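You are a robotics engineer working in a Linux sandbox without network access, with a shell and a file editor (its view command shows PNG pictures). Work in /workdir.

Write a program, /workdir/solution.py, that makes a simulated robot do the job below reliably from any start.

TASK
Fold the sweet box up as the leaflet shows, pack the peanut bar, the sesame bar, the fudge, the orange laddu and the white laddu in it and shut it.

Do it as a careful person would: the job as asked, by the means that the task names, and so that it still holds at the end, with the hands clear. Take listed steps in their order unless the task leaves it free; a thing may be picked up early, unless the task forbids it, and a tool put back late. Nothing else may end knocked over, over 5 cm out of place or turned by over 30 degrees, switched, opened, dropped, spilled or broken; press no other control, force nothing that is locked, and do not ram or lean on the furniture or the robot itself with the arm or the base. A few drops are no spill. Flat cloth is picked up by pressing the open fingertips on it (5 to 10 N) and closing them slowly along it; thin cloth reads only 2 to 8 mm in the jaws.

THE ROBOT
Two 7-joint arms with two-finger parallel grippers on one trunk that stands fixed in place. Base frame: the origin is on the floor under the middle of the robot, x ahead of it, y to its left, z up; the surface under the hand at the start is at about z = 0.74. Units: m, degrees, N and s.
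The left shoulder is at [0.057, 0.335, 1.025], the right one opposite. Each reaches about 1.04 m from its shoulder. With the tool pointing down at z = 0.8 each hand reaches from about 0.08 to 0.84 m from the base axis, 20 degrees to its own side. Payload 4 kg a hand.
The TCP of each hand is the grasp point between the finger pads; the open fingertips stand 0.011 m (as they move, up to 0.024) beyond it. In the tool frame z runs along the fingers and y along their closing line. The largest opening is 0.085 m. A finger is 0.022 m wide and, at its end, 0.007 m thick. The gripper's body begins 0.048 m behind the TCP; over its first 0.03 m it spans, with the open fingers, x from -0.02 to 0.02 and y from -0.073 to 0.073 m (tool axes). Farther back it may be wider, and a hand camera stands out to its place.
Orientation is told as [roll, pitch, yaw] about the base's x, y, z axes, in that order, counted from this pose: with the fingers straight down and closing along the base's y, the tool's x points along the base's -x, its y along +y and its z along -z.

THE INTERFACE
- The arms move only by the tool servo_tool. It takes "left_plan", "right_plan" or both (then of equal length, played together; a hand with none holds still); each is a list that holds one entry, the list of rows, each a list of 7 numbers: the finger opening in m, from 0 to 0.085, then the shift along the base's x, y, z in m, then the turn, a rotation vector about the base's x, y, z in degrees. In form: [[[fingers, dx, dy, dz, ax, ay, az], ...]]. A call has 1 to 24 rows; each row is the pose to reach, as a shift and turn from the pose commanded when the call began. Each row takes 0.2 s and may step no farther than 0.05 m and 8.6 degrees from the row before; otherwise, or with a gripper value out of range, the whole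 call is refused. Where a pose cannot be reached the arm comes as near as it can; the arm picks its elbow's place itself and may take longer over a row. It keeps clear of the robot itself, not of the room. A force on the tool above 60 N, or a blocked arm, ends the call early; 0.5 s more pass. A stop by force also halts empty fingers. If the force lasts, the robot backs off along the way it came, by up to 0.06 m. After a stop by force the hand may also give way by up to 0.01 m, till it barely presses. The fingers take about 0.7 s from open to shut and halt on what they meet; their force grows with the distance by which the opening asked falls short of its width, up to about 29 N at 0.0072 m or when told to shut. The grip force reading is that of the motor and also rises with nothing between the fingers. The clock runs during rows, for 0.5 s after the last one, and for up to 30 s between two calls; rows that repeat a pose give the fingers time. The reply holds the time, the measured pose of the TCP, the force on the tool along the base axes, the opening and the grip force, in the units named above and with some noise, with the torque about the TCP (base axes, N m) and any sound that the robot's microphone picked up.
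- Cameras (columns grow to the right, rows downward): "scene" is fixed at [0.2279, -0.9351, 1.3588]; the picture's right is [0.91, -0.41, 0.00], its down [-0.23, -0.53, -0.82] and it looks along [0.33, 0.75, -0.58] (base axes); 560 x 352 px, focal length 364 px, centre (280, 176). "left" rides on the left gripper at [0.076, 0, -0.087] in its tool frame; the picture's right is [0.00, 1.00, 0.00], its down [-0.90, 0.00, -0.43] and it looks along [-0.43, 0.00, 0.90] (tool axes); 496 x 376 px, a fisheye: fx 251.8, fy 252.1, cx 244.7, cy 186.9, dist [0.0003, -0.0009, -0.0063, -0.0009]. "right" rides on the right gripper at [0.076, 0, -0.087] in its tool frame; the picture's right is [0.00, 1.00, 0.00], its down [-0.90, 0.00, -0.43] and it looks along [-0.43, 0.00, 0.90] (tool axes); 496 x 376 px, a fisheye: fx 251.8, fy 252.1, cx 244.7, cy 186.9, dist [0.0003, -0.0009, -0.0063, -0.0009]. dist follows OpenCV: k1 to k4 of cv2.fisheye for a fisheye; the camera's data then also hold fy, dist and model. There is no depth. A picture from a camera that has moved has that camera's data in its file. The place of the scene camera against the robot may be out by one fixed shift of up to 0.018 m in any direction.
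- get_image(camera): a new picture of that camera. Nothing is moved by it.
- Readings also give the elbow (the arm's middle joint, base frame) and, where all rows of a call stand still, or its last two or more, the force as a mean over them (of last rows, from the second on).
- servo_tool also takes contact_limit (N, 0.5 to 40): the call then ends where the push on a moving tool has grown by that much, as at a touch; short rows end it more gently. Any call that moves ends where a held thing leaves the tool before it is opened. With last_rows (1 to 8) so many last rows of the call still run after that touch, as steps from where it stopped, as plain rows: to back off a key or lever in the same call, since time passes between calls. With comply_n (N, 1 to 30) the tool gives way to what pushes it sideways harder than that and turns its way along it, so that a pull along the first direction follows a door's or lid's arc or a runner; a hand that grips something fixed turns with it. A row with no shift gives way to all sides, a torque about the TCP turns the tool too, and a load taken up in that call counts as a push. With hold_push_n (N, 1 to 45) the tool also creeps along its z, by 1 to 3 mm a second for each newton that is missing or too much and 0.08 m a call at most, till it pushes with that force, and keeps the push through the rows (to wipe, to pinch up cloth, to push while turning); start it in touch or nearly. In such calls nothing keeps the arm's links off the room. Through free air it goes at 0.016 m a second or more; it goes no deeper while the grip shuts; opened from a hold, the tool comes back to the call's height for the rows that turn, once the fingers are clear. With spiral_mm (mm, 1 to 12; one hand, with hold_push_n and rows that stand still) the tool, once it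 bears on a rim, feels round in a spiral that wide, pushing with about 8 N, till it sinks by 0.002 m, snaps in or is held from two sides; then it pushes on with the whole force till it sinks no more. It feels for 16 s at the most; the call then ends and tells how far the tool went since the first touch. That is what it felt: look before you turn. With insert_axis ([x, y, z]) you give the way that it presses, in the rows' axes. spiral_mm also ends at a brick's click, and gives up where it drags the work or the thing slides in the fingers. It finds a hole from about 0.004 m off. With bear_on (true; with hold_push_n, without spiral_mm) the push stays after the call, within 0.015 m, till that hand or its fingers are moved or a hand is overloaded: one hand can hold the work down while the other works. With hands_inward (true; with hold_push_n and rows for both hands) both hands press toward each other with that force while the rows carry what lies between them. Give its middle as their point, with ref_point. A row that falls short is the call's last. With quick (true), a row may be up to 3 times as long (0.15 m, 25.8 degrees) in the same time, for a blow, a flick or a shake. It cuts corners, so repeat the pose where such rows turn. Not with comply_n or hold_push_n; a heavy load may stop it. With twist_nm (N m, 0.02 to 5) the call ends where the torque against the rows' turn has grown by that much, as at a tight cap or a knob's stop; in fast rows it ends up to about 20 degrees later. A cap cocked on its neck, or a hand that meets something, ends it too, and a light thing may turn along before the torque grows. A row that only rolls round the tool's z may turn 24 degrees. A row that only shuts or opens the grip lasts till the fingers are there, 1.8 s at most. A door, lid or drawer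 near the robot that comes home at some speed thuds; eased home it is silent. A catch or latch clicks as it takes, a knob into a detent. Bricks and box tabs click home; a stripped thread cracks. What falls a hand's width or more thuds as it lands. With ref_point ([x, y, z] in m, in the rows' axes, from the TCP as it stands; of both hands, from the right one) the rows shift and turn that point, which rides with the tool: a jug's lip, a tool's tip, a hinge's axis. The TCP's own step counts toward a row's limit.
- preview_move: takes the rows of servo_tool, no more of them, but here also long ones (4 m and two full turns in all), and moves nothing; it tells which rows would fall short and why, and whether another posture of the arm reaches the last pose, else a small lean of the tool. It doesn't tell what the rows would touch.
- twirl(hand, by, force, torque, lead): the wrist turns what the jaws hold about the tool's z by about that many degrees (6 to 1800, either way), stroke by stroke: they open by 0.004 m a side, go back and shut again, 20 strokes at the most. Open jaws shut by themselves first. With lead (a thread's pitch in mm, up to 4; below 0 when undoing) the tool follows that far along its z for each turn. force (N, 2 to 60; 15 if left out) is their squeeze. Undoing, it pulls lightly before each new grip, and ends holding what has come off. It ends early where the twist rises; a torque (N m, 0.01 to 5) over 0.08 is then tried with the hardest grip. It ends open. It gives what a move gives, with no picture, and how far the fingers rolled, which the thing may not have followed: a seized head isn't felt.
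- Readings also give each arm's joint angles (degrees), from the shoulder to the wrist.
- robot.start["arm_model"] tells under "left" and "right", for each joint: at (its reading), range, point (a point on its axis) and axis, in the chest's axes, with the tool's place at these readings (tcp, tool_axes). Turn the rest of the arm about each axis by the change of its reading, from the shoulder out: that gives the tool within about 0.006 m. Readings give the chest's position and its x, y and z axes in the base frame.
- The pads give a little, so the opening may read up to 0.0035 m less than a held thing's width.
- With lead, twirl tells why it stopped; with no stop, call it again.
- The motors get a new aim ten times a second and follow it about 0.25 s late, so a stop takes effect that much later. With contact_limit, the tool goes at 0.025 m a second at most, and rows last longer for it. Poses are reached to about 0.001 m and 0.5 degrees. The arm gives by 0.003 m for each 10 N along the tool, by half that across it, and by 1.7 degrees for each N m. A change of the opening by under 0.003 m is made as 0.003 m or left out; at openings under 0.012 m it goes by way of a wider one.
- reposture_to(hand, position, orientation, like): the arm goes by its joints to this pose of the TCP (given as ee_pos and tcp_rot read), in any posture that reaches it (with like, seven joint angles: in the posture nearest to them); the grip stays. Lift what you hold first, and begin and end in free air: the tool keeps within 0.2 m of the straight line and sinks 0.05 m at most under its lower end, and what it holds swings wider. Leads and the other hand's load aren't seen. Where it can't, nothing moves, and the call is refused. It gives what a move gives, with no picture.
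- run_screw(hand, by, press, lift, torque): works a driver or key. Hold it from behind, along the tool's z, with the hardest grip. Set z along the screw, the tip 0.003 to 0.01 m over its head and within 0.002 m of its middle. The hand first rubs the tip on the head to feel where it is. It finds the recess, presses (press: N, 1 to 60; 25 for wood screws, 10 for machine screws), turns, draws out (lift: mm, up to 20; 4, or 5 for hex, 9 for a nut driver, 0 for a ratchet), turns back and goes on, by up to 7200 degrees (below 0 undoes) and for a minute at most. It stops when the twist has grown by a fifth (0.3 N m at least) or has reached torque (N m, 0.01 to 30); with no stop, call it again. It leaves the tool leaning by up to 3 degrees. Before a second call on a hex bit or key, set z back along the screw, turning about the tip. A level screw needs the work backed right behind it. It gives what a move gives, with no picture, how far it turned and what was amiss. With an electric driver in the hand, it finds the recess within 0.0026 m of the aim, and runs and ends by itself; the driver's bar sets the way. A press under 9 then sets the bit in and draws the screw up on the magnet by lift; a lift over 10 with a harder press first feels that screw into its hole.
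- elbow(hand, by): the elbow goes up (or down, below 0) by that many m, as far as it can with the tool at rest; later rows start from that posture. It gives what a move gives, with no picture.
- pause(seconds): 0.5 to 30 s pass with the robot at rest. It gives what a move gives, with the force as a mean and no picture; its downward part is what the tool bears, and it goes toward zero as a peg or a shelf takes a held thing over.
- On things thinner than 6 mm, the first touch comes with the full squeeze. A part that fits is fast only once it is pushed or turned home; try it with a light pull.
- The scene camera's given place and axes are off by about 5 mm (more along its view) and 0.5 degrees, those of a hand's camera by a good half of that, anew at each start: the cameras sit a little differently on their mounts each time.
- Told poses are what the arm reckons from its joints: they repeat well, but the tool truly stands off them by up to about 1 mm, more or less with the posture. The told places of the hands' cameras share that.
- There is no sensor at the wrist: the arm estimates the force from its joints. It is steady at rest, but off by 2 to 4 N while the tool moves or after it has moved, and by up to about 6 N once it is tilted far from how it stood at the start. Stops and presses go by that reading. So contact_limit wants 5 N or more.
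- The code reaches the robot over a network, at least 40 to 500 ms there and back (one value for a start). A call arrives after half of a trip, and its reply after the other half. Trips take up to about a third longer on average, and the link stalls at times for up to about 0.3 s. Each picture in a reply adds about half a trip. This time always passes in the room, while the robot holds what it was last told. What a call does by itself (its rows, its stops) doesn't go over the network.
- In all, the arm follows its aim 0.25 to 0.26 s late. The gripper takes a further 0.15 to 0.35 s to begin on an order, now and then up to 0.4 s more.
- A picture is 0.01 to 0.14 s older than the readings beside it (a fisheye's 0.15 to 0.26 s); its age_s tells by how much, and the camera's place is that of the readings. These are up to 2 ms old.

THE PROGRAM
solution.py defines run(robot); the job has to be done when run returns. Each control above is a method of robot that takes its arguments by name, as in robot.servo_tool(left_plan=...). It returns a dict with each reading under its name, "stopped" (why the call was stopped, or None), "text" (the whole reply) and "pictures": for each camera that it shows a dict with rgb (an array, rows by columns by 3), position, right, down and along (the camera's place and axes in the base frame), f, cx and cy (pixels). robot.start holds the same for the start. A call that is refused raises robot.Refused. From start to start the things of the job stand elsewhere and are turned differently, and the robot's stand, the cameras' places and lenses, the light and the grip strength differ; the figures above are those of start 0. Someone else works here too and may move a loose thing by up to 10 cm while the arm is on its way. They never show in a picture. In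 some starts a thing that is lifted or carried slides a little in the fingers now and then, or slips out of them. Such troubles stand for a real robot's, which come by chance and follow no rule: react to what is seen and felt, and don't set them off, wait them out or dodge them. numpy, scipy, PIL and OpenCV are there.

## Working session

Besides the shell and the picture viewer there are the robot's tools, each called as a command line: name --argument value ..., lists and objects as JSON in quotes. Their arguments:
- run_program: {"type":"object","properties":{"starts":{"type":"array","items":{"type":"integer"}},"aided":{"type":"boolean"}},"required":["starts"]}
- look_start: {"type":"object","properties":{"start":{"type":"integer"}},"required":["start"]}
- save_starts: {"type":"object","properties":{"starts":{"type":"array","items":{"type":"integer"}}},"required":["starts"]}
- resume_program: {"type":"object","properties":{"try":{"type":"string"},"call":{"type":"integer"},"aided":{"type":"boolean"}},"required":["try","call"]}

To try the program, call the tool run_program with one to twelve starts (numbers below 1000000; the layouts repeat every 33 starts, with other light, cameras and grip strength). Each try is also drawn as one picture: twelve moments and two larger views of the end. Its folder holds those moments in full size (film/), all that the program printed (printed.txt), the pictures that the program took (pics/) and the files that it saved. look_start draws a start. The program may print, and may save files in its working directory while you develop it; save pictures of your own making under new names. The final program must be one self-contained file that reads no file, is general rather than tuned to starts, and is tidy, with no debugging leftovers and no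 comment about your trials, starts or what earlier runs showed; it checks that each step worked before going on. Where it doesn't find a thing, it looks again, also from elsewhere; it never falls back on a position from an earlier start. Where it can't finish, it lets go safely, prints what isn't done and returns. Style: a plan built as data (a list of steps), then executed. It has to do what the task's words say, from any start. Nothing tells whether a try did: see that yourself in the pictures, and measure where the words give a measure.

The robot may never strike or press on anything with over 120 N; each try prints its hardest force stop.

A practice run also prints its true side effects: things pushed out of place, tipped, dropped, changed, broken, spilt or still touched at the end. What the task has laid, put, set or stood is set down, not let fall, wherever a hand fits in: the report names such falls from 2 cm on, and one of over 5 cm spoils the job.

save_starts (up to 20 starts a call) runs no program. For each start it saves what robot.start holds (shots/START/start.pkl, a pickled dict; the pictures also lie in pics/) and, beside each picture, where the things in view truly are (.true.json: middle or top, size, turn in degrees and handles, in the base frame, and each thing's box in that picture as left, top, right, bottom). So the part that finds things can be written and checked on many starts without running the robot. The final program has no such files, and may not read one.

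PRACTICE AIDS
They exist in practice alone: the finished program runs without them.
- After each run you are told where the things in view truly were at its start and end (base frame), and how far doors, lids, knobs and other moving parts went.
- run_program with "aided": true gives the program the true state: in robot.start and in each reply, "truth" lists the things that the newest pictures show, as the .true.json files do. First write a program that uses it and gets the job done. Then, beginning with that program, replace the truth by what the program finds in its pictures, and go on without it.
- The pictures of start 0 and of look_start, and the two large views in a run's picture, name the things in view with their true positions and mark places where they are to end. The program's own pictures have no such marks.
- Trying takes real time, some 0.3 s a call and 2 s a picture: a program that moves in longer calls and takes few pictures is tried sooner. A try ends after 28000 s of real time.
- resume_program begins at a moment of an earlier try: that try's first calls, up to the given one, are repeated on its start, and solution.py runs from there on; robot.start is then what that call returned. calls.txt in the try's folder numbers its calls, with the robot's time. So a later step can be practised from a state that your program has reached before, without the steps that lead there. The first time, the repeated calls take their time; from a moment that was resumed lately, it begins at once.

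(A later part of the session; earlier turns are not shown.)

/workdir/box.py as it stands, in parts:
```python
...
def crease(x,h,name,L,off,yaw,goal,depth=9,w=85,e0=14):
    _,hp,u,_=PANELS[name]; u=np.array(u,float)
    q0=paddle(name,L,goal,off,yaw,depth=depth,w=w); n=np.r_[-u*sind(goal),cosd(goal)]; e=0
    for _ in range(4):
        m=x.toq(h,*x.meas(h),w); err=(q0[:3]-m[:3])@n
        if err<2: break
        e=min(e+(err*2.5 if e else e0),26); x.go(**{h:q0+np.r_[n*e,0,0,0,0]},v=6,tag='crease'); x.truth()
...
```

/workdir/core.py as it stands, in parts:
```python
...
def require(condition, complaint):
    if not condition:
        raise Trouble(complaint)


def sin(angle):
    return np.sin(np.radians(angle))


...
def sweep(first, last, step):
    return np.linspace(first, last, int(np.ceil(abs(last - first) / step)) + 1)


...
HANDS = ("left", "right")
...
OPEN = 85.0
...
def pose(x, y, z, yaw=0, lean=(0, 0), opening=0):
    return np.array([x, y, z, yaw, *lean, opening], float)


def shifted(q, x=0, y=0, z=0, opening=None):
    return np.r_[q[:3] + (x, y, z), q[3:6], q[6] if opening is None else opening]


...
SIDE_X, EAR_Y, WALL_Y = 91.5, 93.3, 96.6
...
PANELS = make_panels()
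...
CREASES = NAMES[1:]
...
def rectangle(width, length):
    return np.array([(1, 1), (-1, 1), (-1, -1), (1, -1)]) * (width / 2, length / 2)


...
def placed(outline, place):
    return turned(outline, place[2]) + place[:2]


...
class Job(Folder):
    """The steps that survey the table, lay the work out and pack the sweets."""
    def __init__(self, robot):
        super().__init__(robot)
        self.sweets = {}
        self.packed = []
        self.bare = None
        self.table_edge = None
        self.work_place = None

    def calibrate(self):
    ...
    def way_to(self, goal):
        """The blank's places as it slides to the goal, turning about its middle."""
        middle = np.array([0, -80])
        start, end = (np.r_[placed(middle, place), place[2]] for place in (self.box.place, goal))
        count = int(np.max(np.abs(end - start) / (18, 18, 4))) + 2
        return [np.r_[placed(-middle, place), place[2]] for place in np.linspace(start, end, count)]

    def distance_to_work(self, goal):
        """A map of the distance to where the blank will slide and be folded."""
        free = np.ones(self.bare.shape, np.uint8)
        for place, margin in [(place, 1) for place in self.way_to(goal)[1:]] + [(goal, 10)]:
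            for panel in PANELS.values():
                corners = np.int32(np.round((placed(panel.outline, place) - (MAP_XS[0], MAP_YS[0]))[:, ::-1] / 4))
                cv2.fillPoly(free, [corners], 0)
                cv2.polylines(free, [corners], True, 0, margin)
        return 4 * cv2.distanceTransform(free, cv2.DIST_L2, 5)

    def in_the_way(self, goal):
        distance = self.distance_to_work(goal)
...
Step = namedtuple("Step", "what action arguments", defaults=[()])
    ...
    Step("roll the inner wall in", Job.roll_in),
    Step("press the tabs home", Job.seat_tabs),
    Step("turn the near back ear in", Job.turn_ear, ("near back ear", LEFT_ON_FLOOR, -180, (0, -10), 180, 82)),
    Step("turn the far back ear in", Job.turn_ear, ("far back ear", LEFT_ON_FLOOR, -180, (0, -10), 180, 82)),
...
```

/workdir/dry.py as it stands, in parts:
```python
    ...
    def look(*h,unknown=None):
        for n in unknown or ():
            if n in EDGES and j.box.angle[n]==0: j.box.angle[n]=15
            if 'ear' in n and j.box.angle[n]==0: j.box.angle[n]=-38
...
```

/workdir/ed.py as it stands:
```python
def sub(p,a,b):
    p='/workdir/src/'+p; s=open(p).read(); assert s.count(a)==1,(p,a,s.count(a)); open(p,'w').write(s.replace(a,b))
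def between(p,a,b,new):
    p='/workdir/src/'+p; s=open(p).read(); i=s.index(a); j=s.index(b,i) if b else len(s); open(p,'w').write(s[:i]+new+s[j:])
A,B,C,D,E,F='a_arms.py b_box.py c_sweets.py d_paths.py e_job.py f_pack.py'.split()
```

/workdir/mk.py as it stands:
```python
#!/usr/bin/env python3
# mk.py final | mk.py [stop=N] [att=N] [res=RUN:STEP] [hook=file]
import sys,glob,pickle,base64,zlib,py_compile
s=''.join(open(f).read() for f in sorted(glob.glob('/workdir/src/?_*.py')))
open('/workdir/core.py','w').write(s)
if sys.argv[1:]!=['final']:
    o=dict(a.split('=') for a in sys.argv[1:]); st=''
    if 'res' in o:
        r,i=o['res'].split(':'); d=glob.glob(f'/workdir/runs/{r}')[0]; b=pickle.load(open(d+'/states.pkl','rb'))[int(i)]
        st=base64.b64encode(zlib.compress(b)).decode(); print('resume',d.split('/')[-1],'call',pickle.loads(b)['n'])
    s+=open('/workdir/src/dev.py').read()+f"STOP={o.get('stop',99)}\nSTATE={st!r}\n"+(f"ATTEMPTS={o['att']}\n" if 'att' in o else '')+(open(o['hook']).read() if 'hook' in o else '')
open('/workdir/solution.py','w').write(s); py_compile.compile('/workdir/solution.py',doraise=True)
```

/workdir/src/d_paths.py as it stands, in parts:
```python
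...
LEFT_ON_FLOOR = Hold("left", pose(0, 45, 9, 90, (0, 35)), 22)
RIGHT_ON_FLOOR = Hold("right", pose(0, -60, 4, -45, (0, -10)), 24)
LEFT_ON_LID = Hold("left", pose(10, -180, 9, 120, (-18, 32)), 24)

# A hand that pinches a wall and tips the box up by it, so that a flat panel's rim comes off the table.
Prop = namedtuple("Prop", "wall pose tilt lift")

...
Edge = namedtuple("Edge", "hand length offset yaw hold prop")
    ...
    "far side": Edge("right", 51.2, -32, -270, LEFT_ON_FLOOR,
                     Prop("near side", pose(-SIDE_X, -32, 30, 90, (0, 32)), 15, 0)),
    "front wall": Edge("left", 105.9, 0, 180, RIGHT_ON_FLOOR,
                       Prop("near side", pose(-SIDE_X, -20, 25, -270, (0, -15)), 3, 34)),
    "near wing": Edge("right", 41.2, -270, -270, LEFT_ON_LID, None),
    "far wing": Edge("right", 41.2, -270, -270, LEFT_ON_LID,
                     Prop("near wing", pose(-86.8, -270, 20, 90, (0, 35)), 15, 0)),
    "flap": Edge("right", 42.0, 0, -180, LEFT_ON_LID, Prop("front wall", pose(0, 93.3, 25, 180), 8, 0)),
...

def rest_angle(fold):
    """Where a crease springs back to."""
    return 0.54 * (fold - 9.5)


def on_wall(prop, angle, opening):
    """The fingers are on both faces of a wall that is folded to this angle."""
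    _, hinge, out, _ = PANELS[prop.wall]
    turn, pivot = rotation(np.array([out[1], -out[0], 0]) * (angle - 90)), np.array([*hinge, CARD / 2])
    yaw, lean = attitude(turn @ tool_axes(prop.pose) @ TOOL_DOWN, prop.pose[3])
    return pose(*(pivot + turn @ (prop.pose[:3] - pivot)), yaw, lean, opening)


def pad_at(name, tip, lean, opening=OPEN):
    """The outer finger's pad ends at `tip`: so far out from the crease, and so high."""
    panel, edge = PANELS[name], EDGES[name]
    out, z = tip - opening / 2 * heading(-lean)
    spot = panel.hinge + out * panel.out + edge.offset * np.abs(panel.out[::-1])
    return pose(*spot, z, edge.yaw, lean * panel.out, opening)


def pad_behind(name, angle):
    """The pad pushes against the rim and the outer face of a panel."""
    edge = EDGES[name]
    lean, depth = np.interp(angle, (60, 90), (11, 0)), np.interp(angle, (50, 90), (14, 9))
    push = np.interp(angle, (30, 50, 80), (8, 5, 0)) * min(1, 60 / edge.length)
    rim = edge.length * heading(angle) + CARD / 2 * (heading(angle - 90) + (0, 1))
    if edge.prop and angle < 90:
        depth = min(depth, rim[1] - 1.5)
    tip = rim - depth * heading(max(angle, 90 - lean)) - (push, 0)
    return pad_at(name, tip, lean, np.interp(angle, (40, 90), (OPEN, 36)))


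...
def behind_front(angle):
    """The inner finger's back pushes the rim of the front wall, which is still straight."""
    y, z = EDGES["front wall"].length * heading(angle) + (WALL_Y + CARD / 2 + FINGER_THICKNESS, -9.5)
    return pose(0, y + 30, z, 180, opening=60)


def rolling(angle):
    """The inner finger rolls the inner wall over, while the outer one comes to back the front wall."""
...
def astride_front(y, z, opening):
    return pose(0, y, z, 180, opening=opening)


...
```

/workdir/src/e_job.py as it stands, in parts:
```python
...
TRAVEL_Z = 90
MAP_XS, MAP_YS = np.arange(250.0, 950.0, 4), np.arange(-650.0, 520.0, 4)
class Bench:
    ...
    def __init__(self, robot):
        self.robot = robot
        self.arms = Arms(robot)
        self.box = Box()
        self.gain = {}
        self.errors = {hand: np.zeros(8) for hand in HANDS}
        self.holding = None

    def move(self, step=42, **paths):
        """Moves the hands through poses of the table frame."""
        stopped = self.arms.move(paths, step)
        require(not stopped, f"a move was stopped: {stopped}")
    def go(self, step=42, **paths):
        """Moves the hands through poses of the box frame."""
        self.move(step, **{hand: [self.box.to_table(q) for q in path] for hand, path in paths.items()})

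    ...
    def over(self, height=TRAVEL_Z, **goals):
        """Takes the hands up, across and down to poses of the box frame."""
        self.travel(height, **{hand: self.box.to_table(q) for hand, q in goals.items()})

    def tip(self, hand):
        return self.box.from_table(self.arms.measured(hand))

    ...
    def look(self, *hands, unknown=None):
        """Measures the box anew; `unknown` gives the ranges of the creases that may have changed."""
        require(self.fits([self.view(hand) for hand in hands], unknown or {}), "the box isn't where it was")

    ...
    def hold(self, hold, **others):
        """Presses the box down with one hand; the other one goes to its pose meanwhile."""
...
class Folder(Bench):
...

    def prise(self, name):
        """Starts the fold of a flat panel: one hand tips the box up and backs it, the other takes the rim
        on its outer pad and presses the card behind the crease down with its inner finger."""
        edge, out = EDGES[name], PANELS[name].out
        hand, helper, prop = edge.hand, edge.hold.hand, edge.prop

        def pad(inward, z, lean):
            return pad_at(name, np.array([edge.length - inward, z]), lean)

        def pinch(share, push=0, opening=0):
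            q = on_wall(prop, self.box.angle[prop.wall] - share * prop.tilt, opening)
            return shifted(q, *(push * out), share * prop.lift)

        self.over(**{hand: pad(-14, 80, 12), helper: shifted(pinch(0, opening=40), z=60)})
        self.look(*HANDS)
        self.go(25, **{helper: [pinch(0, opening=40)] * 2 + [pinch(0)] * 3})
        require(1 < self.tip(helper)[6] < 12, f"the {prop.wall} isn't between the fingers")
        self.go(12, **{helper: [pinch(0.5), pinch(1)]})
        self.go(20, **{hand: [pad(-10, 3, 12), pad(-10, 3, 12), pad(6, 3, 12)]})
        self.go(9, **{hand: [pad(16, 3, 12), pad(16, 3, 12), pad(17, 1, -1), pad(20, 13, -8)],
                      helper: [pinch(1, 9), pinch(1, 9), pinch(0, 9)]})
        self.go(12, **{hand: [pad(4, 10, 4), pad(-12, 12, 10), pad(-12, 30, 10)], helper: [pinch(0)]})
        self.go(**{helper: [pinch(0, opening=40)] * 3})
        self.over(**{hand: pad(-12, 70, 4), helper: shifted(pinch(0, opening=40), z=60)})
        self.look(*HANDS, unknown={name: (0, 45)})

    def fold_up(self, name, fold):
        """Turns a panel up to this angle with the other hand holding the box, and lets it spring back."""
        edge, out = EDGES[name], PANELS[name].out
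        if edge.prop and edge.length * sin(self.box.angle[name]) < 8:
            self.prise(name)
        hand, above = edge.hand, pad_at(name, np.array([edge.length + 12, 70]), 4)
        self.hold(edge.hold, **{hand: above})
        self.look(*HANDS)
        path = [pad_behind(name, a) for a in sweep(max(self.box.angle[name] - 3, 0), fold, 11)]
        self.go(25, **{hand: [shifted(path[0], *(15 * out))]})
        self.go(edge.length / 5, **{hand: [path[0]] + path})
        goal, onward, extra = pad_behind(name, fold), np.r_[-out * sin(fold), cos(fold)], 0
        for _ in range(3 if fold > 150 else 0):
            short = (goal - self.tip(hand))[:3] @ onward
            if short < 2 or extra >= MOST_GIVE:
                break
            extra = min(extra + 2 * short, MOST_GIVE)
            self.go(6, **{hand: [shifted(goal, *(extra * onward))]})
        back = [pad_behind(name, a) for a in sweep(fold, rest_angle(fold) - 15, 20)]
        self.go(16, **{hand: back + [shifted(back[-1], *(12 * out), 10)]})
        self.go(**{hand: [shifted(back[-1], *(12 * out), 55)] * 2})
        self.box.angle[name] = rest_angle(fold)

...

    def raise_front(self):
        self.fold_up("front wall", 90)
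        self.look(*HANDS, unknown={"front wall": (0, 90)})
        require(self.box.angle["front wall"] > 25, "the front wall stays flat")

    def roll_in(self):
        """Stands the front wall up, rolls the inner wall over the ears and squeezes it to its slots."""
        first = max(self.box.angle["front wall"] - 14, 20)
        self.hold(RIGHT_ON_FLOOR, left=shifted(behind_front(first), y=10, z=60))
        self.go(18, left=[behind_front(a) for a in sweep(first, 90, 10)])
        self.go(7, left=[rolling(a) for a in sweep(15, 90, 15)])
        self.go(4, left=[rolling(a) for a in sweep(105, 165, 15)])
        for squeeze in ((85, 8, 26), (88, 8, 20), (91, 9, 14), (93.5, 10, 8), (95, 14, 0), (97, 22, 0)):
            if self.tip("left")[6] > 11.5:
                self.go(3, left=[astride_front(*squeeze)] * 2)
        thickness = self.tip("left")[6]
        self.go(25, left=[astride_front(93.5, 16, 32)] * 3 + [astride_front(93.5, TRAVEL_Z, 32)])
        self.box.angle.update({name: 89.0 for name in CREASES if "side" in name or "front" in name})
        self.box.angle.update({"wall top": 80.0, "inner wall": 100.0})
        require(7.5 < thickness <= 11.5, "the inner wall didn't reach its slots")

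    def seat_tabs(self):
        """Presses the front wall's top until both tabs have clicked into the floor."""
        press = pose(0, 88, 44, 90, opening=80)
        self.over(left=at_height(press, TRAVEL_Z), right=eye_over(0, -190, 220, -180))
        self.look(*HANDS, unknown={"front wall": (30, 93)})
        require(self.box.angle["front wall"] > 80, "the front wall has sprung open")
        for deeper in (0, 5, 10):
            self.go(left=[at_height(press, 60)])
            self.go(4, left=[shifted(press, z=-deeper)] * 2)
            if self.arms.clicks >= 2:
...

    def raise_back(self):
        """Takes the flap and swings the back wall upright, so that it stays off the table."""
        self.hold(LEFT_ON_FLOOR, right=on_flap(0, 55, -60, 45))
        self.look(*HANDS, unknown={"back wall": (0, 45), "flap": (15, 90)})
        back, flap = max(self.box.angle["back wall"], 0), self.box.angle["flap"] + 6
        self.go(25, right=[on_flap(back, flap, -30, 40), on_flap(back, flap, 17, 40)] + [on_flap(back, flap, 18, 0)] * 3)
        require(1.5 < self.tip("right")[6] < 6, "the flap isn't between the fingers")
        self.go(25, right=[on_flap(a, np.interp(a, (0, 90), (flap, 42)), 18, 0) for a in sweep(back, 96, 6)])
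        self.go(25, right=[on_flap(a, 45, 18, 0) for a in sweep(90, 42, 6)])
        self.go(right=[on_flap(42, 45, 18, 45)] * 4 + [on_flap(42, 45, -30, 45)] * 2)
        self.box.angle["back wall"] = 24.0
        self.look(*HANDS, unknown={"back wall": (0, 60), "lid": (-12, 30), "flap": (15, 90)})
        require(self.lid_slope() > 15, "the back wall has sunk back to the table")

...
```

```bash
cd /workdir && python3 - <<'X'
from ed import *
sub(D,'''# A hand that pinches a wall and tips the box up by it, so that a flat panel's rim comes off the table.
''','''# A hand that pinches a wall and tips the box by it, so that a flat panel's rim comes off the table.
# It tilts or lifts the wall, or (lift below 0) lowers it beyond the table's edge, like a seesaw.
''')
sub(D,"(0, 32)), 15, 0)","(0, 32)), 10, -9)")
sub(D,"(0, 35)), 15, 0)","(0, 35)), 10, -9)")
sub(D,'''Edge("left", 105.9, 0, 180''','''Edge("left", 105.9, -45, 180''')
sub(D,"(0, -15)), 3, 34)","(0, -15)), -10, 40)")
between(E,'''        self.go(12, **{helper: [pinch(0.5), pinch(1)]})''','''        self.go(**{helper: [pinch(0, opening=40)] * 3})''','''        if prop.lift < 0:
            self.box.place = np.array([self.table_edge + 52, self.box.place[1], 0])
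        self.go(18, **{helper: [pinch(0), pinch(1)], hand: [pad(-14, 80, 12)]})
        self.go(20, **{hand: [pad(-10, 3, 12), pad(-10, 3, 12), pad(6, 3, 12)]})
        self.go(9, **{hand: [pad(16, 3, 12), pad(16, 3, 12), pad(17, 1, -1), pad(20, 13, -8)],
                      helper: [pinch(1, 9), pinch(1, 9), pinch(0, 9)]})
        self.go(12, **{hand: [pad(4, 10, 4), pad(-12, 12, 10), pad(-12, 60, 10)], helper: [pinch(0)]})
        self.box.place = np.array([self.work_place[0], self.box.place[1], 0])
        self.go(18, **{helper: [pinch(0)], hand: [pad(-12, 70, 4)]})
''')
sub(E,'''        path = [pad_behind(name, a) for a in sweep(max(self.box.angle[name] - 3, 0), fold, 11)]
        self.go(25, **{hand: [shifted(path[0], *(15 * out))]})
        self.go(edge.length / 5, **{hand: [path[0]] + path})
''','''        require(not edge.prop or edge.length * sin(self.box.angle[name]) > 6, f"the {name} stays flat")
        path = [pad_behind(name, a) for a in sweep(max(self.box.angle[name] - 3, 0), 90, 11)]
        self.go(25, **{hand: [shifted(path[0], *(15 * out))]})
        self.go(edge.length / 5, **{hand: [path[0]] + path})
        if fold > 90:
            self.box.angle[name] = 85.0
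            self.look(*HANDS, unknown={name: (0, 96)})
            require(self.box.angle[name] > 60, f"the {name} slipped off the finger")
            self.go(edge.length / 5, **{hand: [pad_behind(name, a) for a in sweep(90, fold, 11)]})
''')
sub(E,'''        self.holding = None

    def move''','''        self.holding = None
        self.table_edge = None
        self.work_place = None

    def move''')
sub(F,'''        self.table_edge = None
        self.work_place = None
''','')
X
./mk.py att=1 res=038_start19:4
```

```text
resume 038_start19 call 28
```

resume_program --try "038_start19" --call 28 --aided true

```text
start 19: the program ran to its end; ended at 52 s after 10 calls; force stops 0; side effects: wj box is still touched; picture: runs/039_start19/film.png
truly, at the start (base frame, m): sweet box middle [0.613, -0.16, 0.741], turned 179.0 degrees; peanut bar middle [0.688, 0.139, 0.75], turned -86.0 degrees; sweet box inside top [0.613, -0.162, 0.743], turned 179.0 degrees; sesame bar middle [0.655, 0.297, 0.75], turned -92.0 degrees; fudge middle [0.493, 0.278, 0.751], turned 94.0 degrees; orange laddu middle [0.519, 0.138, 0.756], turned 178.0 degrees; white laddu middle [0.795, 0.105, 0.756], turned 117.0 degrees; sweet box right side middle [0.496, -0.158, 0.741], turned to 0.0 degrees (shut 90.0, open 0.0); sweet box right front ear middle [0.498, -0.036, 0.741], turned to -0.0 degrees (shut 90.0, open 0.0); sweet box right back ear middle [0.495, -0.28, 0.741], turned to 0.0 degrees (shut 90.0, open 0.0); sweet box front wall middle [0.615, -0.038, 0.741], turned to -0.0 degrees (shut 90.0, open 0.0); sweet box wall top middle [0.615, -0.009, 0.741], turned to -0.0 degrees (shut 90.0, open 0.0); sweet box inner wall middle [0.616, 0.02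, 0.741], turned to 0.0 degrees (shut 90.0, open 0.0); sweet box back wall middle [0.612, -0.282, 0.741], turned to -0.0 degrees (shut 90.0, open 0.0); sweet box left side middle [0.73, -0.162, 0.741], turned to 0.0 degrees (shut 90.0, open 0.0); sweet box left front ear middle [0.732, -0.039, 0.741], turned to -0.0 degrees (shut 90.0, open 0.0)
truly, at the end (base frame, m): sweet box middle [0.544, -0.202, 0.741], turned -179.0 degrees; peanut bar middle [0.688, 0.139, 0.75], turned -86.0 degrees; sweet box inside top [0.544, -0.203, 0.743], turned -179.0 degrees; sesame bar middle [0.655, 0.297, 0.75], turned -92.0 degrees; white laddu middle [0.795, 0.105, 0.756], turned 117.0 degrees; sweet box front wall middle [0.542, -0.079, 0.742], turned to 0.0 degrees (shut 90.0, open 0.0); sweet box right side middle [0.427, -0.203, 0.747], turned to 12.6 degrees (shut 90.0, open 0.0); sweet box wall top middle [0.542, -0.051, 0.742], turned to 0.0 degrees (shut 90.0, open 0.0); sweet box right back ear middle [0.429, -0.325, 0.747], turned to 0.0 degrees (shut 90.0, open 0.0); sweet box inner wall middle [0.542, -0.022, 0.742], turned to 0.0 degrees (shut 90.0, open 0.0); sweet box right front ear middle [0.426, -0.081, 0.747], turned to 0.0 degrees (shut 90.0, open 0.0); sweet box left side middle [0.661, -0.2, 0.742], turned to 0.0 degrees (shut 90.0, open 0.0); sweet box left front ear middle [0.659, -0.078, 0.742], turned to 0.0 degrees (shut 90.0, open 0.0); sweet box back wall middle [0.545, -0.324, 0.742], turned to 0.0 degrees (shut 90.0, open 0.0); sweet box left back ear middle [0.662, -0.322, 0.742], turned to 0.0 degrees (shut 90.0, open 0.0); sweet box right lid wing middle [0.44, -0.446, 0.742], turned to 0.1 degrees (shut 90.0, open 0.0)
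truly, parts that move: sweet box right side turns from 90 (shut) to 0 (open) degrees: 0 at the start, 0 to 12.6 on the way, 12.6 at the end; sweet box right front ear turns from 90 (shut) to 0 (open) degrees: -0 at the start, -0 to -0 on the way, 0 at the end; sweet box right back ear turns from 90 (shut) to 0 (open) degrees: 0 at the start, 0 to 0 on the way, 0 at the end; sweet box front wall turns from 90 (shut) to 0 (open) degrees: -0 at the start, -0 to -0 on the way, 0 at the end; sweet box wall top turns from 90 (shut) to 0 (open) degrees: -0 at the start, -0 to -0 on the way, 0 at the end; sweet box inner wall turns from 90 (shut) to 0 (open) degrees: 0 at the start, 0 to 0 on the way, 0 at the end; sweet box back wall turns from 90 (shut) to 0 (open) degrees: -0 at the start, -0 to -0 on the way, 0 at the end; sweet box left side turns from 90 (shut) to 0 (open) degrees: 0 at the start, 0 to 0 on the way, 0 at the end
```

```bash
cd /workdir && ./lg 1 4
```

```text
03/08:03
## 039_start19
== 4 fold the near side up (call 28, t 42)
V33 211 0.63 at [ 539.5 -199.8 -0.7] err [-0.3 2.4 -0.1]
34 fold_up:10 fl(-2 1 20) R-105,-33,-6
35 fold_up:11 fl(1 0 18) R-75,-32,44 *ns13
V37 170 0.59 at [ 542.9 -200.5 0.9] err [-0.9 1.3 0.3] ns=11/13
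XX 37 fold the near side up: the near side slipped off the finger
XX FAILED
```

```bash
cd /workdir && python3 - <<'X'
from ed import *
sub(D,"np.interp(angle, (50, 90), (14, 9))","np.interp(angle, (30, 60, 90, 100), (14, 24, 22, 9))")
sub(D,"np.interp(angle, (30, 50, 80), (8, 5, 0))","np.interp(angle, (0, 15, 45, 90), (10, 15, 14, 3))")
sub(D,"(push, 0)\n","(push * (angle <= 90), 0)\n")
sub(E,"sweep(max(self.box.angle[name] - 3, 0), 90, 11)]","sweep(max(self.box.angle[name] - 3, 0), 90, 15)]")
sub(E,"self.go(edge.length / 5, **{hand: [path[0]] + path})","self.go(edge.length / 2, **{hand: [path[0]] + path})")
X
./mk.py att=1 res=038_start19:4
```

```text
resume 038_start19 call 28
```

resume_program --try "038_start19" --call 28 --aided true

```text
start 19: the program ran to its end; ended at 187 s after 104 calls; force stops 0; side effects: none; picture: runs/040_start19/film.png
truly, at the start (base frame, m): sweet box middle [0.613, -0.16, 0.741], turned 179.0 degrees; peanut bar middle [0.688, 0.139, 0.75], turned -86.0 degrees; sweet box inside top [0.613, -0.162, 0.743], turned 179.0 degrees; sesame bar middle [0.655, 0.297, 0.75], turned -92.0 degrees; fudge middle [0.493, 0.278, 0.751], turned 94.0 degrees; orange laddu middle [0.519, 0.138, 0.756], turned 178.0 degrees; white laddu middle [0.795, 0.105, 0.756], turned 117.0 degrees; sweet box right side middle [0.496, -0.158, 0.741], turned to 0.0 degrees (shut 90.0, open 0.0); sweet box right front ear middle [0.498, -0.036, 0.741], turned to -0.0 degrees (shut 90.0, open 0.0); sweet box right back ear middle [0.495, -0.28, 0.741], turned to 0.0 degrees (shut 90.0, open 0.0); sweet box front wall middle [0.615, -0.038, 0.741], turned to -0.0 degrees (shut 90.0, open 0.0); sweet box wall top middle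 [0.615, -0.009, 0.741], turned to -0.0 degrees (shut 90.0, open 0.0); sweet box inner wall middle [0.616, 0.02, 0.741], turned to 0.0 degrees (shut 90.0, open 0.0); sweet box back wall middle [0.612, -0.282, 0.741], turned to -0.0 degrees (shut 90.0, open 0.0); sweet box left side middle [0.73, -0.162, 0.741], turned to 0.0 degrees (shut 90.0, open 0.0); sweet box left front ear middle [0.732, -0.039, 0.741], turned to -0.0 degrees (shut 90.0, open 0.0)
truly, at the end (base frame, m): sweet box middle [0.528, -0.199, 0.742], turned -180.0 degrees; peanut bar middle [0.688, 0.139, 0.75], turned -86.0 degrees; sweet box inside top [0.528, -0.2, 0.743], turned -180.0 degrees; sesame bar middle [0.655, 0.297, 0.75], turned -92.0 degrees; fudge middle [0.493, 0.278, 0.751], turned 94.0 degrees; orange laddu middle [0.519, 0.138, 0.756], turned 178.0 degrees; white laddu middle [0.795, 0.105, 0.756], turned 117.0 degrees; sweet box inner wall middle [0.528, -0.089, 0.801], turned to 67.4 degrees (shut 90.0, open 0.0); sweet box wall top middle [0.528, -0.069, 0.784], turned to 29.4 degrees (shut 90.0, open 0.0); sweet box front wall middle [0.528, -0.086, 0.761], turned to 50.2 degrees (shut 90.0, open 0.0); sweet box left front ear middle [0.595, -0.101, 0.771], turned to 80.6 degrees (shut 90.0, open 0.0); sweet box right front ear middle [0.463, -0.102, 0.77], turned to 82.3 degrees (shut 90.0, open 0.0); sweet box lid middle [0.529, -0.438, 0.741], turned to -0.0 degrees (shut 90.0, open 0.0); sweet box back wall middle [0.529, -0.321, 0.741], turned to -0.0 degrees (shut 90.0, open 0.0); sweet box right back ear middle [0.417, -0.315, 0.765], turned to -38.1 degrees (shut 90.0, open 0.0); sweet box right lid wing middle [0.422, -0.442, 0.742], turned to 0.1 degrees (shut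 90.0, open 0.0)
truly, parts that move: sweet box right side turns from 90 (shut) to 0 (open) degrees: 0 at the start, 0 to 161.5 on the way, 84.1 at the end; sweet box right front ear turns from 90 (shut) to 0 (open) degrees: -0 at the start, -78.9 to 132.6 on the way, 82.3 at the end; sweet box right back ear turns from 90 (shut) to 0 (open) degrees: 0 at the start, -78.9 to 0 on the way, -38.1 at the end; sweet box front wall turns from 90 (shut) to 0 (open) degrees: -0 at the start, -2.6 to 90.5 on the way, 50.2 at the end; sweet box wall top turns from 90 (shut) to 0 (open) degrees: -0 at the start, -0 to 57.8 on the way, 29.4 at the end; sweet box inner wall turns from 90 (shut) to 0 (open) degrees: 0 at the start, 0 to 120.9 on the way, 67.4 at the end; sweet box back wall turns from 90 (shut) to 0 (open) degrees: -0 at the start, -3 to 0.1 on the way, -0 at the end; sweet box left side turns from 90 (shut) to 0 (open) degrees: 0 at the start, 0 to 160.7 on the way, 81.9 at the end
```

```bash
cd /workdir && ./lg 1 4
```

```text
03/08:08
## 040_start19
== 4 fold the near side up (call 28, t 42)
V33 221 0.66 at [ 539.6 -199.8 -0.7] err [-0.2 2.4 -0.1]
34 fold_up:10 fl(-2 1 21) R-104,-32,-5
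35 fold_up:11 fl(3 3 17) R-75,-31,31 w36.7 g2 fr(-5 2 2) *ns77
V37 143 0.67 at [ 547.8 -197.7 1.9] err [-1.8 2.1 -0.1] ns=81/78
38 fold_up:16 fl(4 2 16) R-38,-32,25 w37.9 g6 fr(-8 0 16) *ns143 *nfe-15 *nbe-15
!G 39 gap 7
39 fold_up:23 fl(4 2 16) R-31,-32,14 w39.1 g8 fr(-10 -2 27) *ns162 *nfe-79 *nbe-79
40 fold_up:25 fl(3 3 18) R-84,-32,39 *ns84 *nfe-38 *nbe-38
41 fold_up:26 fl(3 3 18) R-84,-32,85
V43 275 0.79 at [ 549.1 -198.4 2.4] err [-0.9 1.2 0.1] ns=85/84 nfe=-40/-38 nbe=-37/-38
== 5 fold the far side up (call 43, t 58)
V46 338 0.82 at [ 546.6 -197.5 2.6] err [-0.6 1.3 0.2]
47 prise:15 L-94,-32,30 w2.9 g27
48 prise:19 L-99,-32,22 w2.9 g27 fl(0 3 3) R115,-32,89
50 prise:21 L-93,-32,28 w3.2 g26 fl(-8 0 2) R85,-32,10 fr(8 0 3) *ns90 *fs52
51 prise:23 L-94,-32,31 w2.9 g26 fl(2 1 3) R113,-32,68 *ns85 *fs23
52 prise:25 L-94,-31,31 w2.9 g26 R112,-33,73
V56 300 0.78 at [ 529.8 -196.9 0.2] err [-0.4 1.1 0.2] fs=22/22
V61 247 0.78 at [ 530.4 -197.7 0.3] err [-0.8 1.3 0.3]
62 fold_up:10 fl(1 -1 20) R96,-32,11
63 fold_up:11 fl(-1 2 20) R73,-33,31 w36.7 g1 fr(3 0 -3) *fs86
V65 148 0.71 at [ 525.8 -196.9 -1. ] err [-1. 0.9 0.2] fs=86/86
66 fold_up:16 fl(-2 0 20) R39,-33,27 w37.6 g3 fr(5 -1 13) *fs140 *ffe-8 *fbe-8
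67 fold_up:23 fl(-2 0 20) R38,-32,12 w39.1 g7 fr(10 -1 22) *fs161 *ffe-76 *fbe-76
68 fold_up:25 fl(-2 1 20) R83,-33,39 *fs82 *ffe-36 *fbe-36
69 fold_up:26 fl(-2 1 20) R84,-32,85
V71 295 0.85 at [ 524.1 -197.4 -2.2] err [-0.1 0.8 0.2] fs=82/82 ffe=-38/-36 fbe=-36/-36
== 6 turn the near front ear in (call 71, t 91)
V78 183 0.84 at [ 524.2 -195.4 -2.3] err [0.2 1.2 0. ]
79 turn_ear:6 L-134,102,27 fr(-1 -1 25)
80 turn_ear:7 L-55,74,27 fl(-1 3 2) fr(-1 -1 25) *nfe133
81 turn_ear:9 L-72,129,91 fr(-1 -1 25) *ns80 *nfe66
V83 193 0.72 at [ 524.2 -195.2 -2.2] err [0.2 1.4 0.1] ns=81/80 nfe=66/66
== 7 turn the far front ear in (call 83, t 111)
V86 202 0.72 at [ 524.2 -195.8 -2.1] err [0.2 0.8 0.2] fs=85/82
87 turn_ear:6 L133,102,27 fl(0 1 3) fr(-1 -1 25)
88 turn_ear:7 L54,73,27 fr(-1 -1 25) *ffe132
89 turn_ear:9 L72,128,91 fr(-1 -1 25) *ffe66
V91 211 0.78 at [ 524.4 -195.6 -2.2] err [0.4 1. 0.1] fs=87/82 ffe=68/66
== 8 fold the front wall up (call 91, t 120)
V95 302 0.80 at [ 522.4 -195.9 -2.4] err [0.2 0.9 0.1] fs=84/82
96 prise:15 fl(1 3 0) R-95,-21,25 w2.9 g27
97 prise:19 L-45,175,89 R-91,-20,65 w2.9 g26
98 prise:20 L-45,158,13 w85.0 g2 fl(0 5 5) fr(-1 -3 -4) *fw-3 *wt4 *iw3 *bw-3 *ns83 *nfe92
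99 prise:21 L-39,148,17 fl(3 14 16) R-96,-22,26 w3.6 g27 fr(-3 -17 8) *fw1 *wt18 *iw22 *nfe105
100 prise:23 L-45,173,68 R-95,-20,25 w2.9 g27 *wt5 *iw7 *nfe66
101 prise:25 L-46,172,73 R-95,-21,25 w2.9 g26 *ns80
102 prise:26 R-95,-20,25 *bw0
V105 222 0.75 at [ 530.1 -198.1 -0.3] err [-0.3 0.3 -0. ] fw=6/1 wt=0/5 iw=0/7
V112 165 0.77 at [ 530.9 -197.6 -0.2] err [0.3 0.8 0.1] wt=0/5 iw=0/7 fs=88/82 ffe=65/66
113 fold_up:10 L-46,170,10 fr(-1 0 25)
114 fold_up:11 L-46,80,88 w36.0 g1 fl(0 3 2) fr(-1 -1 25) *fw60 *wt42 *iw19 *ns74 *nfe79 *ffe83
115 fold_up:25 L-46,150,55 fr(-2 -1 25) *fw27 *wt20 *iw8 *nfe66 *ffe69
116 fold_up:26 L-46,150,101 fr(-2 -1 26)
V118 159 0.62 at [ 530.1 -197.9 0.2] err [-0.7 0.9 0.2] fw=44/27 wt=0/20 iw=0/8 ns=77/74 fs=88/82
== 9 roll the inner wall in (call 118, t 160)
120 roll_in:4 L-2,135,97 fl(1 4 2) fr(-2 -1 25) *fw66 *wt34 *iw14 *nfe80 *ffe84
121 roll_in:5 L-1,85,64 w58.8 g3 fl(0 -1 8) fr(-1 -1 25) *fw85 *wt53 *iw34 *ns80 *nfe101 *ffe89
122 roll_in:6 L0,85,39 w24.4 g28 fl(-4 2 23) fr(-1 -1 25) *fw90 *wt35 *iw100 *ns84 *nfe91
123 roll_in:9 L2,83,21 w28.3 g7 fl(2 3 17) fr(-1 -1 25) *wt42 *iw107 *fs86
124 roll_in:9 L1,87,13 w20.8 g4 fl(2 -1 5) fr(-2 -1 26) *wt52 *iw112 *ns87
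125 roll_in:9 L0,90,10 w13.9 g3 fl(3 -2 2) fr(-1 -1 26) *iw119
126 roll_in:9 L0,92,10 w9.6 g6 fl(3 -3 -1) fr(-1 -1 26) *wt58
127 roll_in:11 L-1,94,90 fr(-1 -1 26) *fw50 *wt29 *iw67 *ns84 *nfe82 *fs82 *ffe81
== 10 press the tabs home (call 127, t 180)
V131 222 0.69 at [ 528.7 -197.7 0.1] err [ 0.3 1.1 -0.1] fw=36/50 wt=79/29 iw=100/67 ns=88 nfe=88/82 fs=84/82 ffe=88/81
XX 131 press the tabs home: the front wall has sprung open
XX FAILED
```

```bash
cd /workdir
python3 - <<'X'
from ed import *
between(D,'# A hand that pinches a wall','def rest_angle','''# How the outer finger's tip gets under a rim, bends the panel and leaves: (inward of the rim, height, lean).
# A short panel is bent against the inner finger, which presses the card behind the crease down.
Stroke = namedtuple("Stroke", "opening enter bend leave")
SHORT = Stroke(OPEN, [(-10, 3, 12), (-10, 3, 12), (6, 3, 12)],
               [(16, 3, 12), (16, 3, 12), (17, 1, -1), (20, 13, -8)],
               [(4, 10, 4), (-12, 12, 10), (-12, 70, 4)])
LONG = Stroke(50, [(-10, 4, 20), (-10, 4, 20), (8, 4, 20)],
              [(13, 4, 20), (13, 4, 20), (13, 4, 20), (26, 30, 20), (46, 55, 15), (66, 72, 10), (92, 84, 5)],
              [(40, 62, 10), (0, 62, 10), (0, 90, 10)])

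# The other hand pinches a wall and tips the box by it, so that the rim comes off the table.
# It tilts or lifts the wall, or (lift below 0) lowers it beyond the table's edge, like a seesaw.
Prop = namedtuple("Prop", "wall pose tilt lift stroke")

# A panel's rim, `length` from its crease, where a hand takes it `offset` along the crease.
# One without a prop hangs over the table's edge.
Edge = namedtuple("Edge", "hand length offset yaw hold prop")
EDGES = {
    "near side": Edge("right", 51.2, -32, -270, LEFT_ON_FLOOR, None),
    "far side": Edge("right", 51.2, -32, -270, LEFT_ON_FLOOR,
                     Prop("near side", pose(-SIDE_X, -32, 30, 90, (0, 32)), 10, -9, SHORT)),
    "front wall": Edge("left", 105.9, -62, 180, RIGHT_ON_FLOOR,
                       Prop("near side", pose(-SIDE_X, 10, 25, -270, (0, -20)), -6, 30, LONG)),
    "near wing": Edge("right", 41.2, -270, -270, LEFT_ON_LID, None),
    "far wing": Edge("right", 41.2, -270, -270, LEFT_ON_LID,
                     Prop("near wing", pose(-86.8, -270, 20, 90, (0, 35)), 10, -9, SHORT)),
    "flap": Edge("right", 42.0, 0, -180, LEFT_ON_LID, Prop("front wall", pose(0, 93.3, 25, 180), 12, 8, SHORT)),
}


''')
sub(D," * min(1, 60 / edge.length)","")
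between(E,'    def prise(','    def fold_up','''    def prise(self, name):
        """Starts the fold of a flat panel: one hand tips the box up and backs it, the other takes the rim."""
        edge, out = EDGES[name], PANELS[name].out
        hand, helper, prop, stroke = edge.hand, edge.hold.hand, edge.prop, edge.prop.stroke

        def pads(spots):
            return [pad_at(name, np.array([edge.length - inward, z]), lean, stroke.opening) for inward, z, lean in spots]

        def pinch(share, push=0, opening=0):
            q = on_wall(prop, self.box.angle[prop.wall] - share * prop.tilt, opening)
            return shifted(q, *(push * out), share * prop.lift)

        above, loose = pads([(-14, 80, 8)])[0], pinch(0, opening=40)
        self.over(**{hand: above, helper: shifted(loose, z=60)})
        self.look(*HANDS)
        self.go(25, **{helper: [loose] * 2 + [pinch(0)] * 3})
        require(1 < self.tip(helper)[6] < 12, f"the {prop.wall} isn't between the fingers")
        if prop.lift < 0:
            self.box.place = np.array([self.table_edge + 52, self.box.place[1], 0])
        self.go(18, **{helper: [pinch(0), pinch(1)], hand: [above]})
        self.go(20, **{hand: pads(stroke.enter)})
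        self.go(16, **{hand: pads(stroke.bend), helper: [pinch(1, 9), pinch(1, 9), pinch(0, 9)]})
        self.go(16, **{hand: pads(stroke.leave), helper: [pinch(0)]})
        self.box.place = np.array([self.work_place[0], self.box.place[1], 0])
        self.go(18, **{helper: [pinch(0)] * 2 + [loose] * 4 + [shifted(loose, z=60)] * 2, hand: pads(stroke.leave[-1:])})
        self.look(*HANDS, unknown={name: (0, 60)})

''')
between(E,'    def raise_front(','    def raise_back','''    def raise_front(self):
        self.prise("front wall")
        require(self.box.angle["front wall"] > 25, "the front wall stays flat")

    def roll_in(self):
        """Stands the front wall up, rolls the inner wall over the ears, squeezes it to its slots
        and presses it down until both tabs have clicked."""
        first = max(self.box.angle["front wall"] - 14, 20)
        self.hold(RIGHT_ON_FLOOR, left=shifted(behind_front(first), y=10, z=60))
        self.look(*HANDS)
        self.go(18, left=[behind_front(a) for a in sweep(first, 90, 10)])
        self.go(7, left=[rolling(a) for a in sweep(15, 90, 15)])
        self.go(4, left=[rolling(a) for a in sweep(105, 165, 15)])
        self.go(3, left=[astride_front(*squeeze) for squeeze in ((85, 8, 26), (88, 8, 20), (91, 9, 14))] * 1)
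        self.go(3, left=[astride_front(93.5, 10, 6)] * 3)
        require(7.5 < self.tip("left")[6] < 12, "the inner wall didn't reach its slots")
        press = pose(-62, 91, 52, -45, (-15, -25))
        self.over(right=shifted(press, z=18))
        self.arms.clicks = 0
        for deeper in (8, 14, 20):
            if self.arms.clicks < 2:
                self.go(6, right=[shifted(press, z=-deeper)] * 2)
        self.go(25, left=[astride_front(93.5, 14, 32)] * 4 + [astride_front(93.5, TRAVEL_Z, 32)],
                right=[shifted(press, z=20), pose(-40, -60, 110, -45, (0, -10))])
        self.box.angle.update({name: 89.0 for name in CREASES if "side" in name or "front" in name})
        self.box.angle.update({"wall top": 85.0, "inner wall": 95.0})
        self.look(*HANDS, unknown={"front wall": (30, 93)})
        require(self.arms.clicks and self.box.angle["front wall"] > 75, "the tabs don't hold")

''')
sub(E,")] * 1)",")])")
sub(F,'''    Step("press the tabs home", Job.seat_tabs),
''','')
sub(F,'''        free = np.ones(self.bare.shape, np.uint8)
        for place, margin in [(place, 1) for place in self.way_to(goal)[1:]] + [(goal, 10)]:
            for panel in PANELS.values():
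                corners = np.int32(np.round((placed(panel.outline, place) - (MAP_XS[0], MAP_YS[0]))[:, ::-1] / 4))
                cv2.fillPoly(free, [corners], 0)
                cv2.polylines(free, [corners], True, 0, margin)
''','''        free = np.ones(self.bare.shape, np.uint8)
        blank = [panel.outline for panel in PANELS.values()]
        finger = rectangle(22, 22) + (EDGES["front wall"].offset, 218)
        for outlines, place, margin in [(blank, place, 1) for place in self.way_to(goal)[1:]] + [(blank + [finger], goal, 10)]:
            for outline in outlines:
                corners = np.int32(np.round((placed(outline, place) - (MAP_XS[0], MAP_YS[0]))[:, ::-1] / 4))
                cv2.fillPoly(free, [corners], 0)
                cv2.polylines(free, [corners], True, 0, margin)
''')
X
./mk.py att=1 res=040_start19:8; sed -i "s/j.box.angle\[n\]=15/j.box.angle[n]=38 if 'front' in n else 15/" dry.py; python3 dry.py
```

```text
resume 040_start19 call 91
time [309.59999999999997]
(4, 'fold_up:10') {'Rmin': 261}
(4, 'fold_up:16') {'gap': 8}
(4, 'fold_up:25') {'gap': 8}
(5, 'fold_up:16') {'gap': 8}
(5, 'fold_up:25') {'gap': 8}
(6, 'turn_ear:7') {'gap': 10}
(7, 'hold:4') {'Lmax': 733}
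(7, 'turn_ear:6') {'Lmax': 730}
(9, 'roll_in:13') {'gap': -6}
(9, 'roll_in:17') {'gap': -4}
(9, 'roll_in:18') {'gap': -4}
(22, 'shut_lid:8') {'Rmax': 722}
(22, 'shut_lid:28') {'gap': -4}
(22, 'shut_lid:30') {'gap': 2}
```

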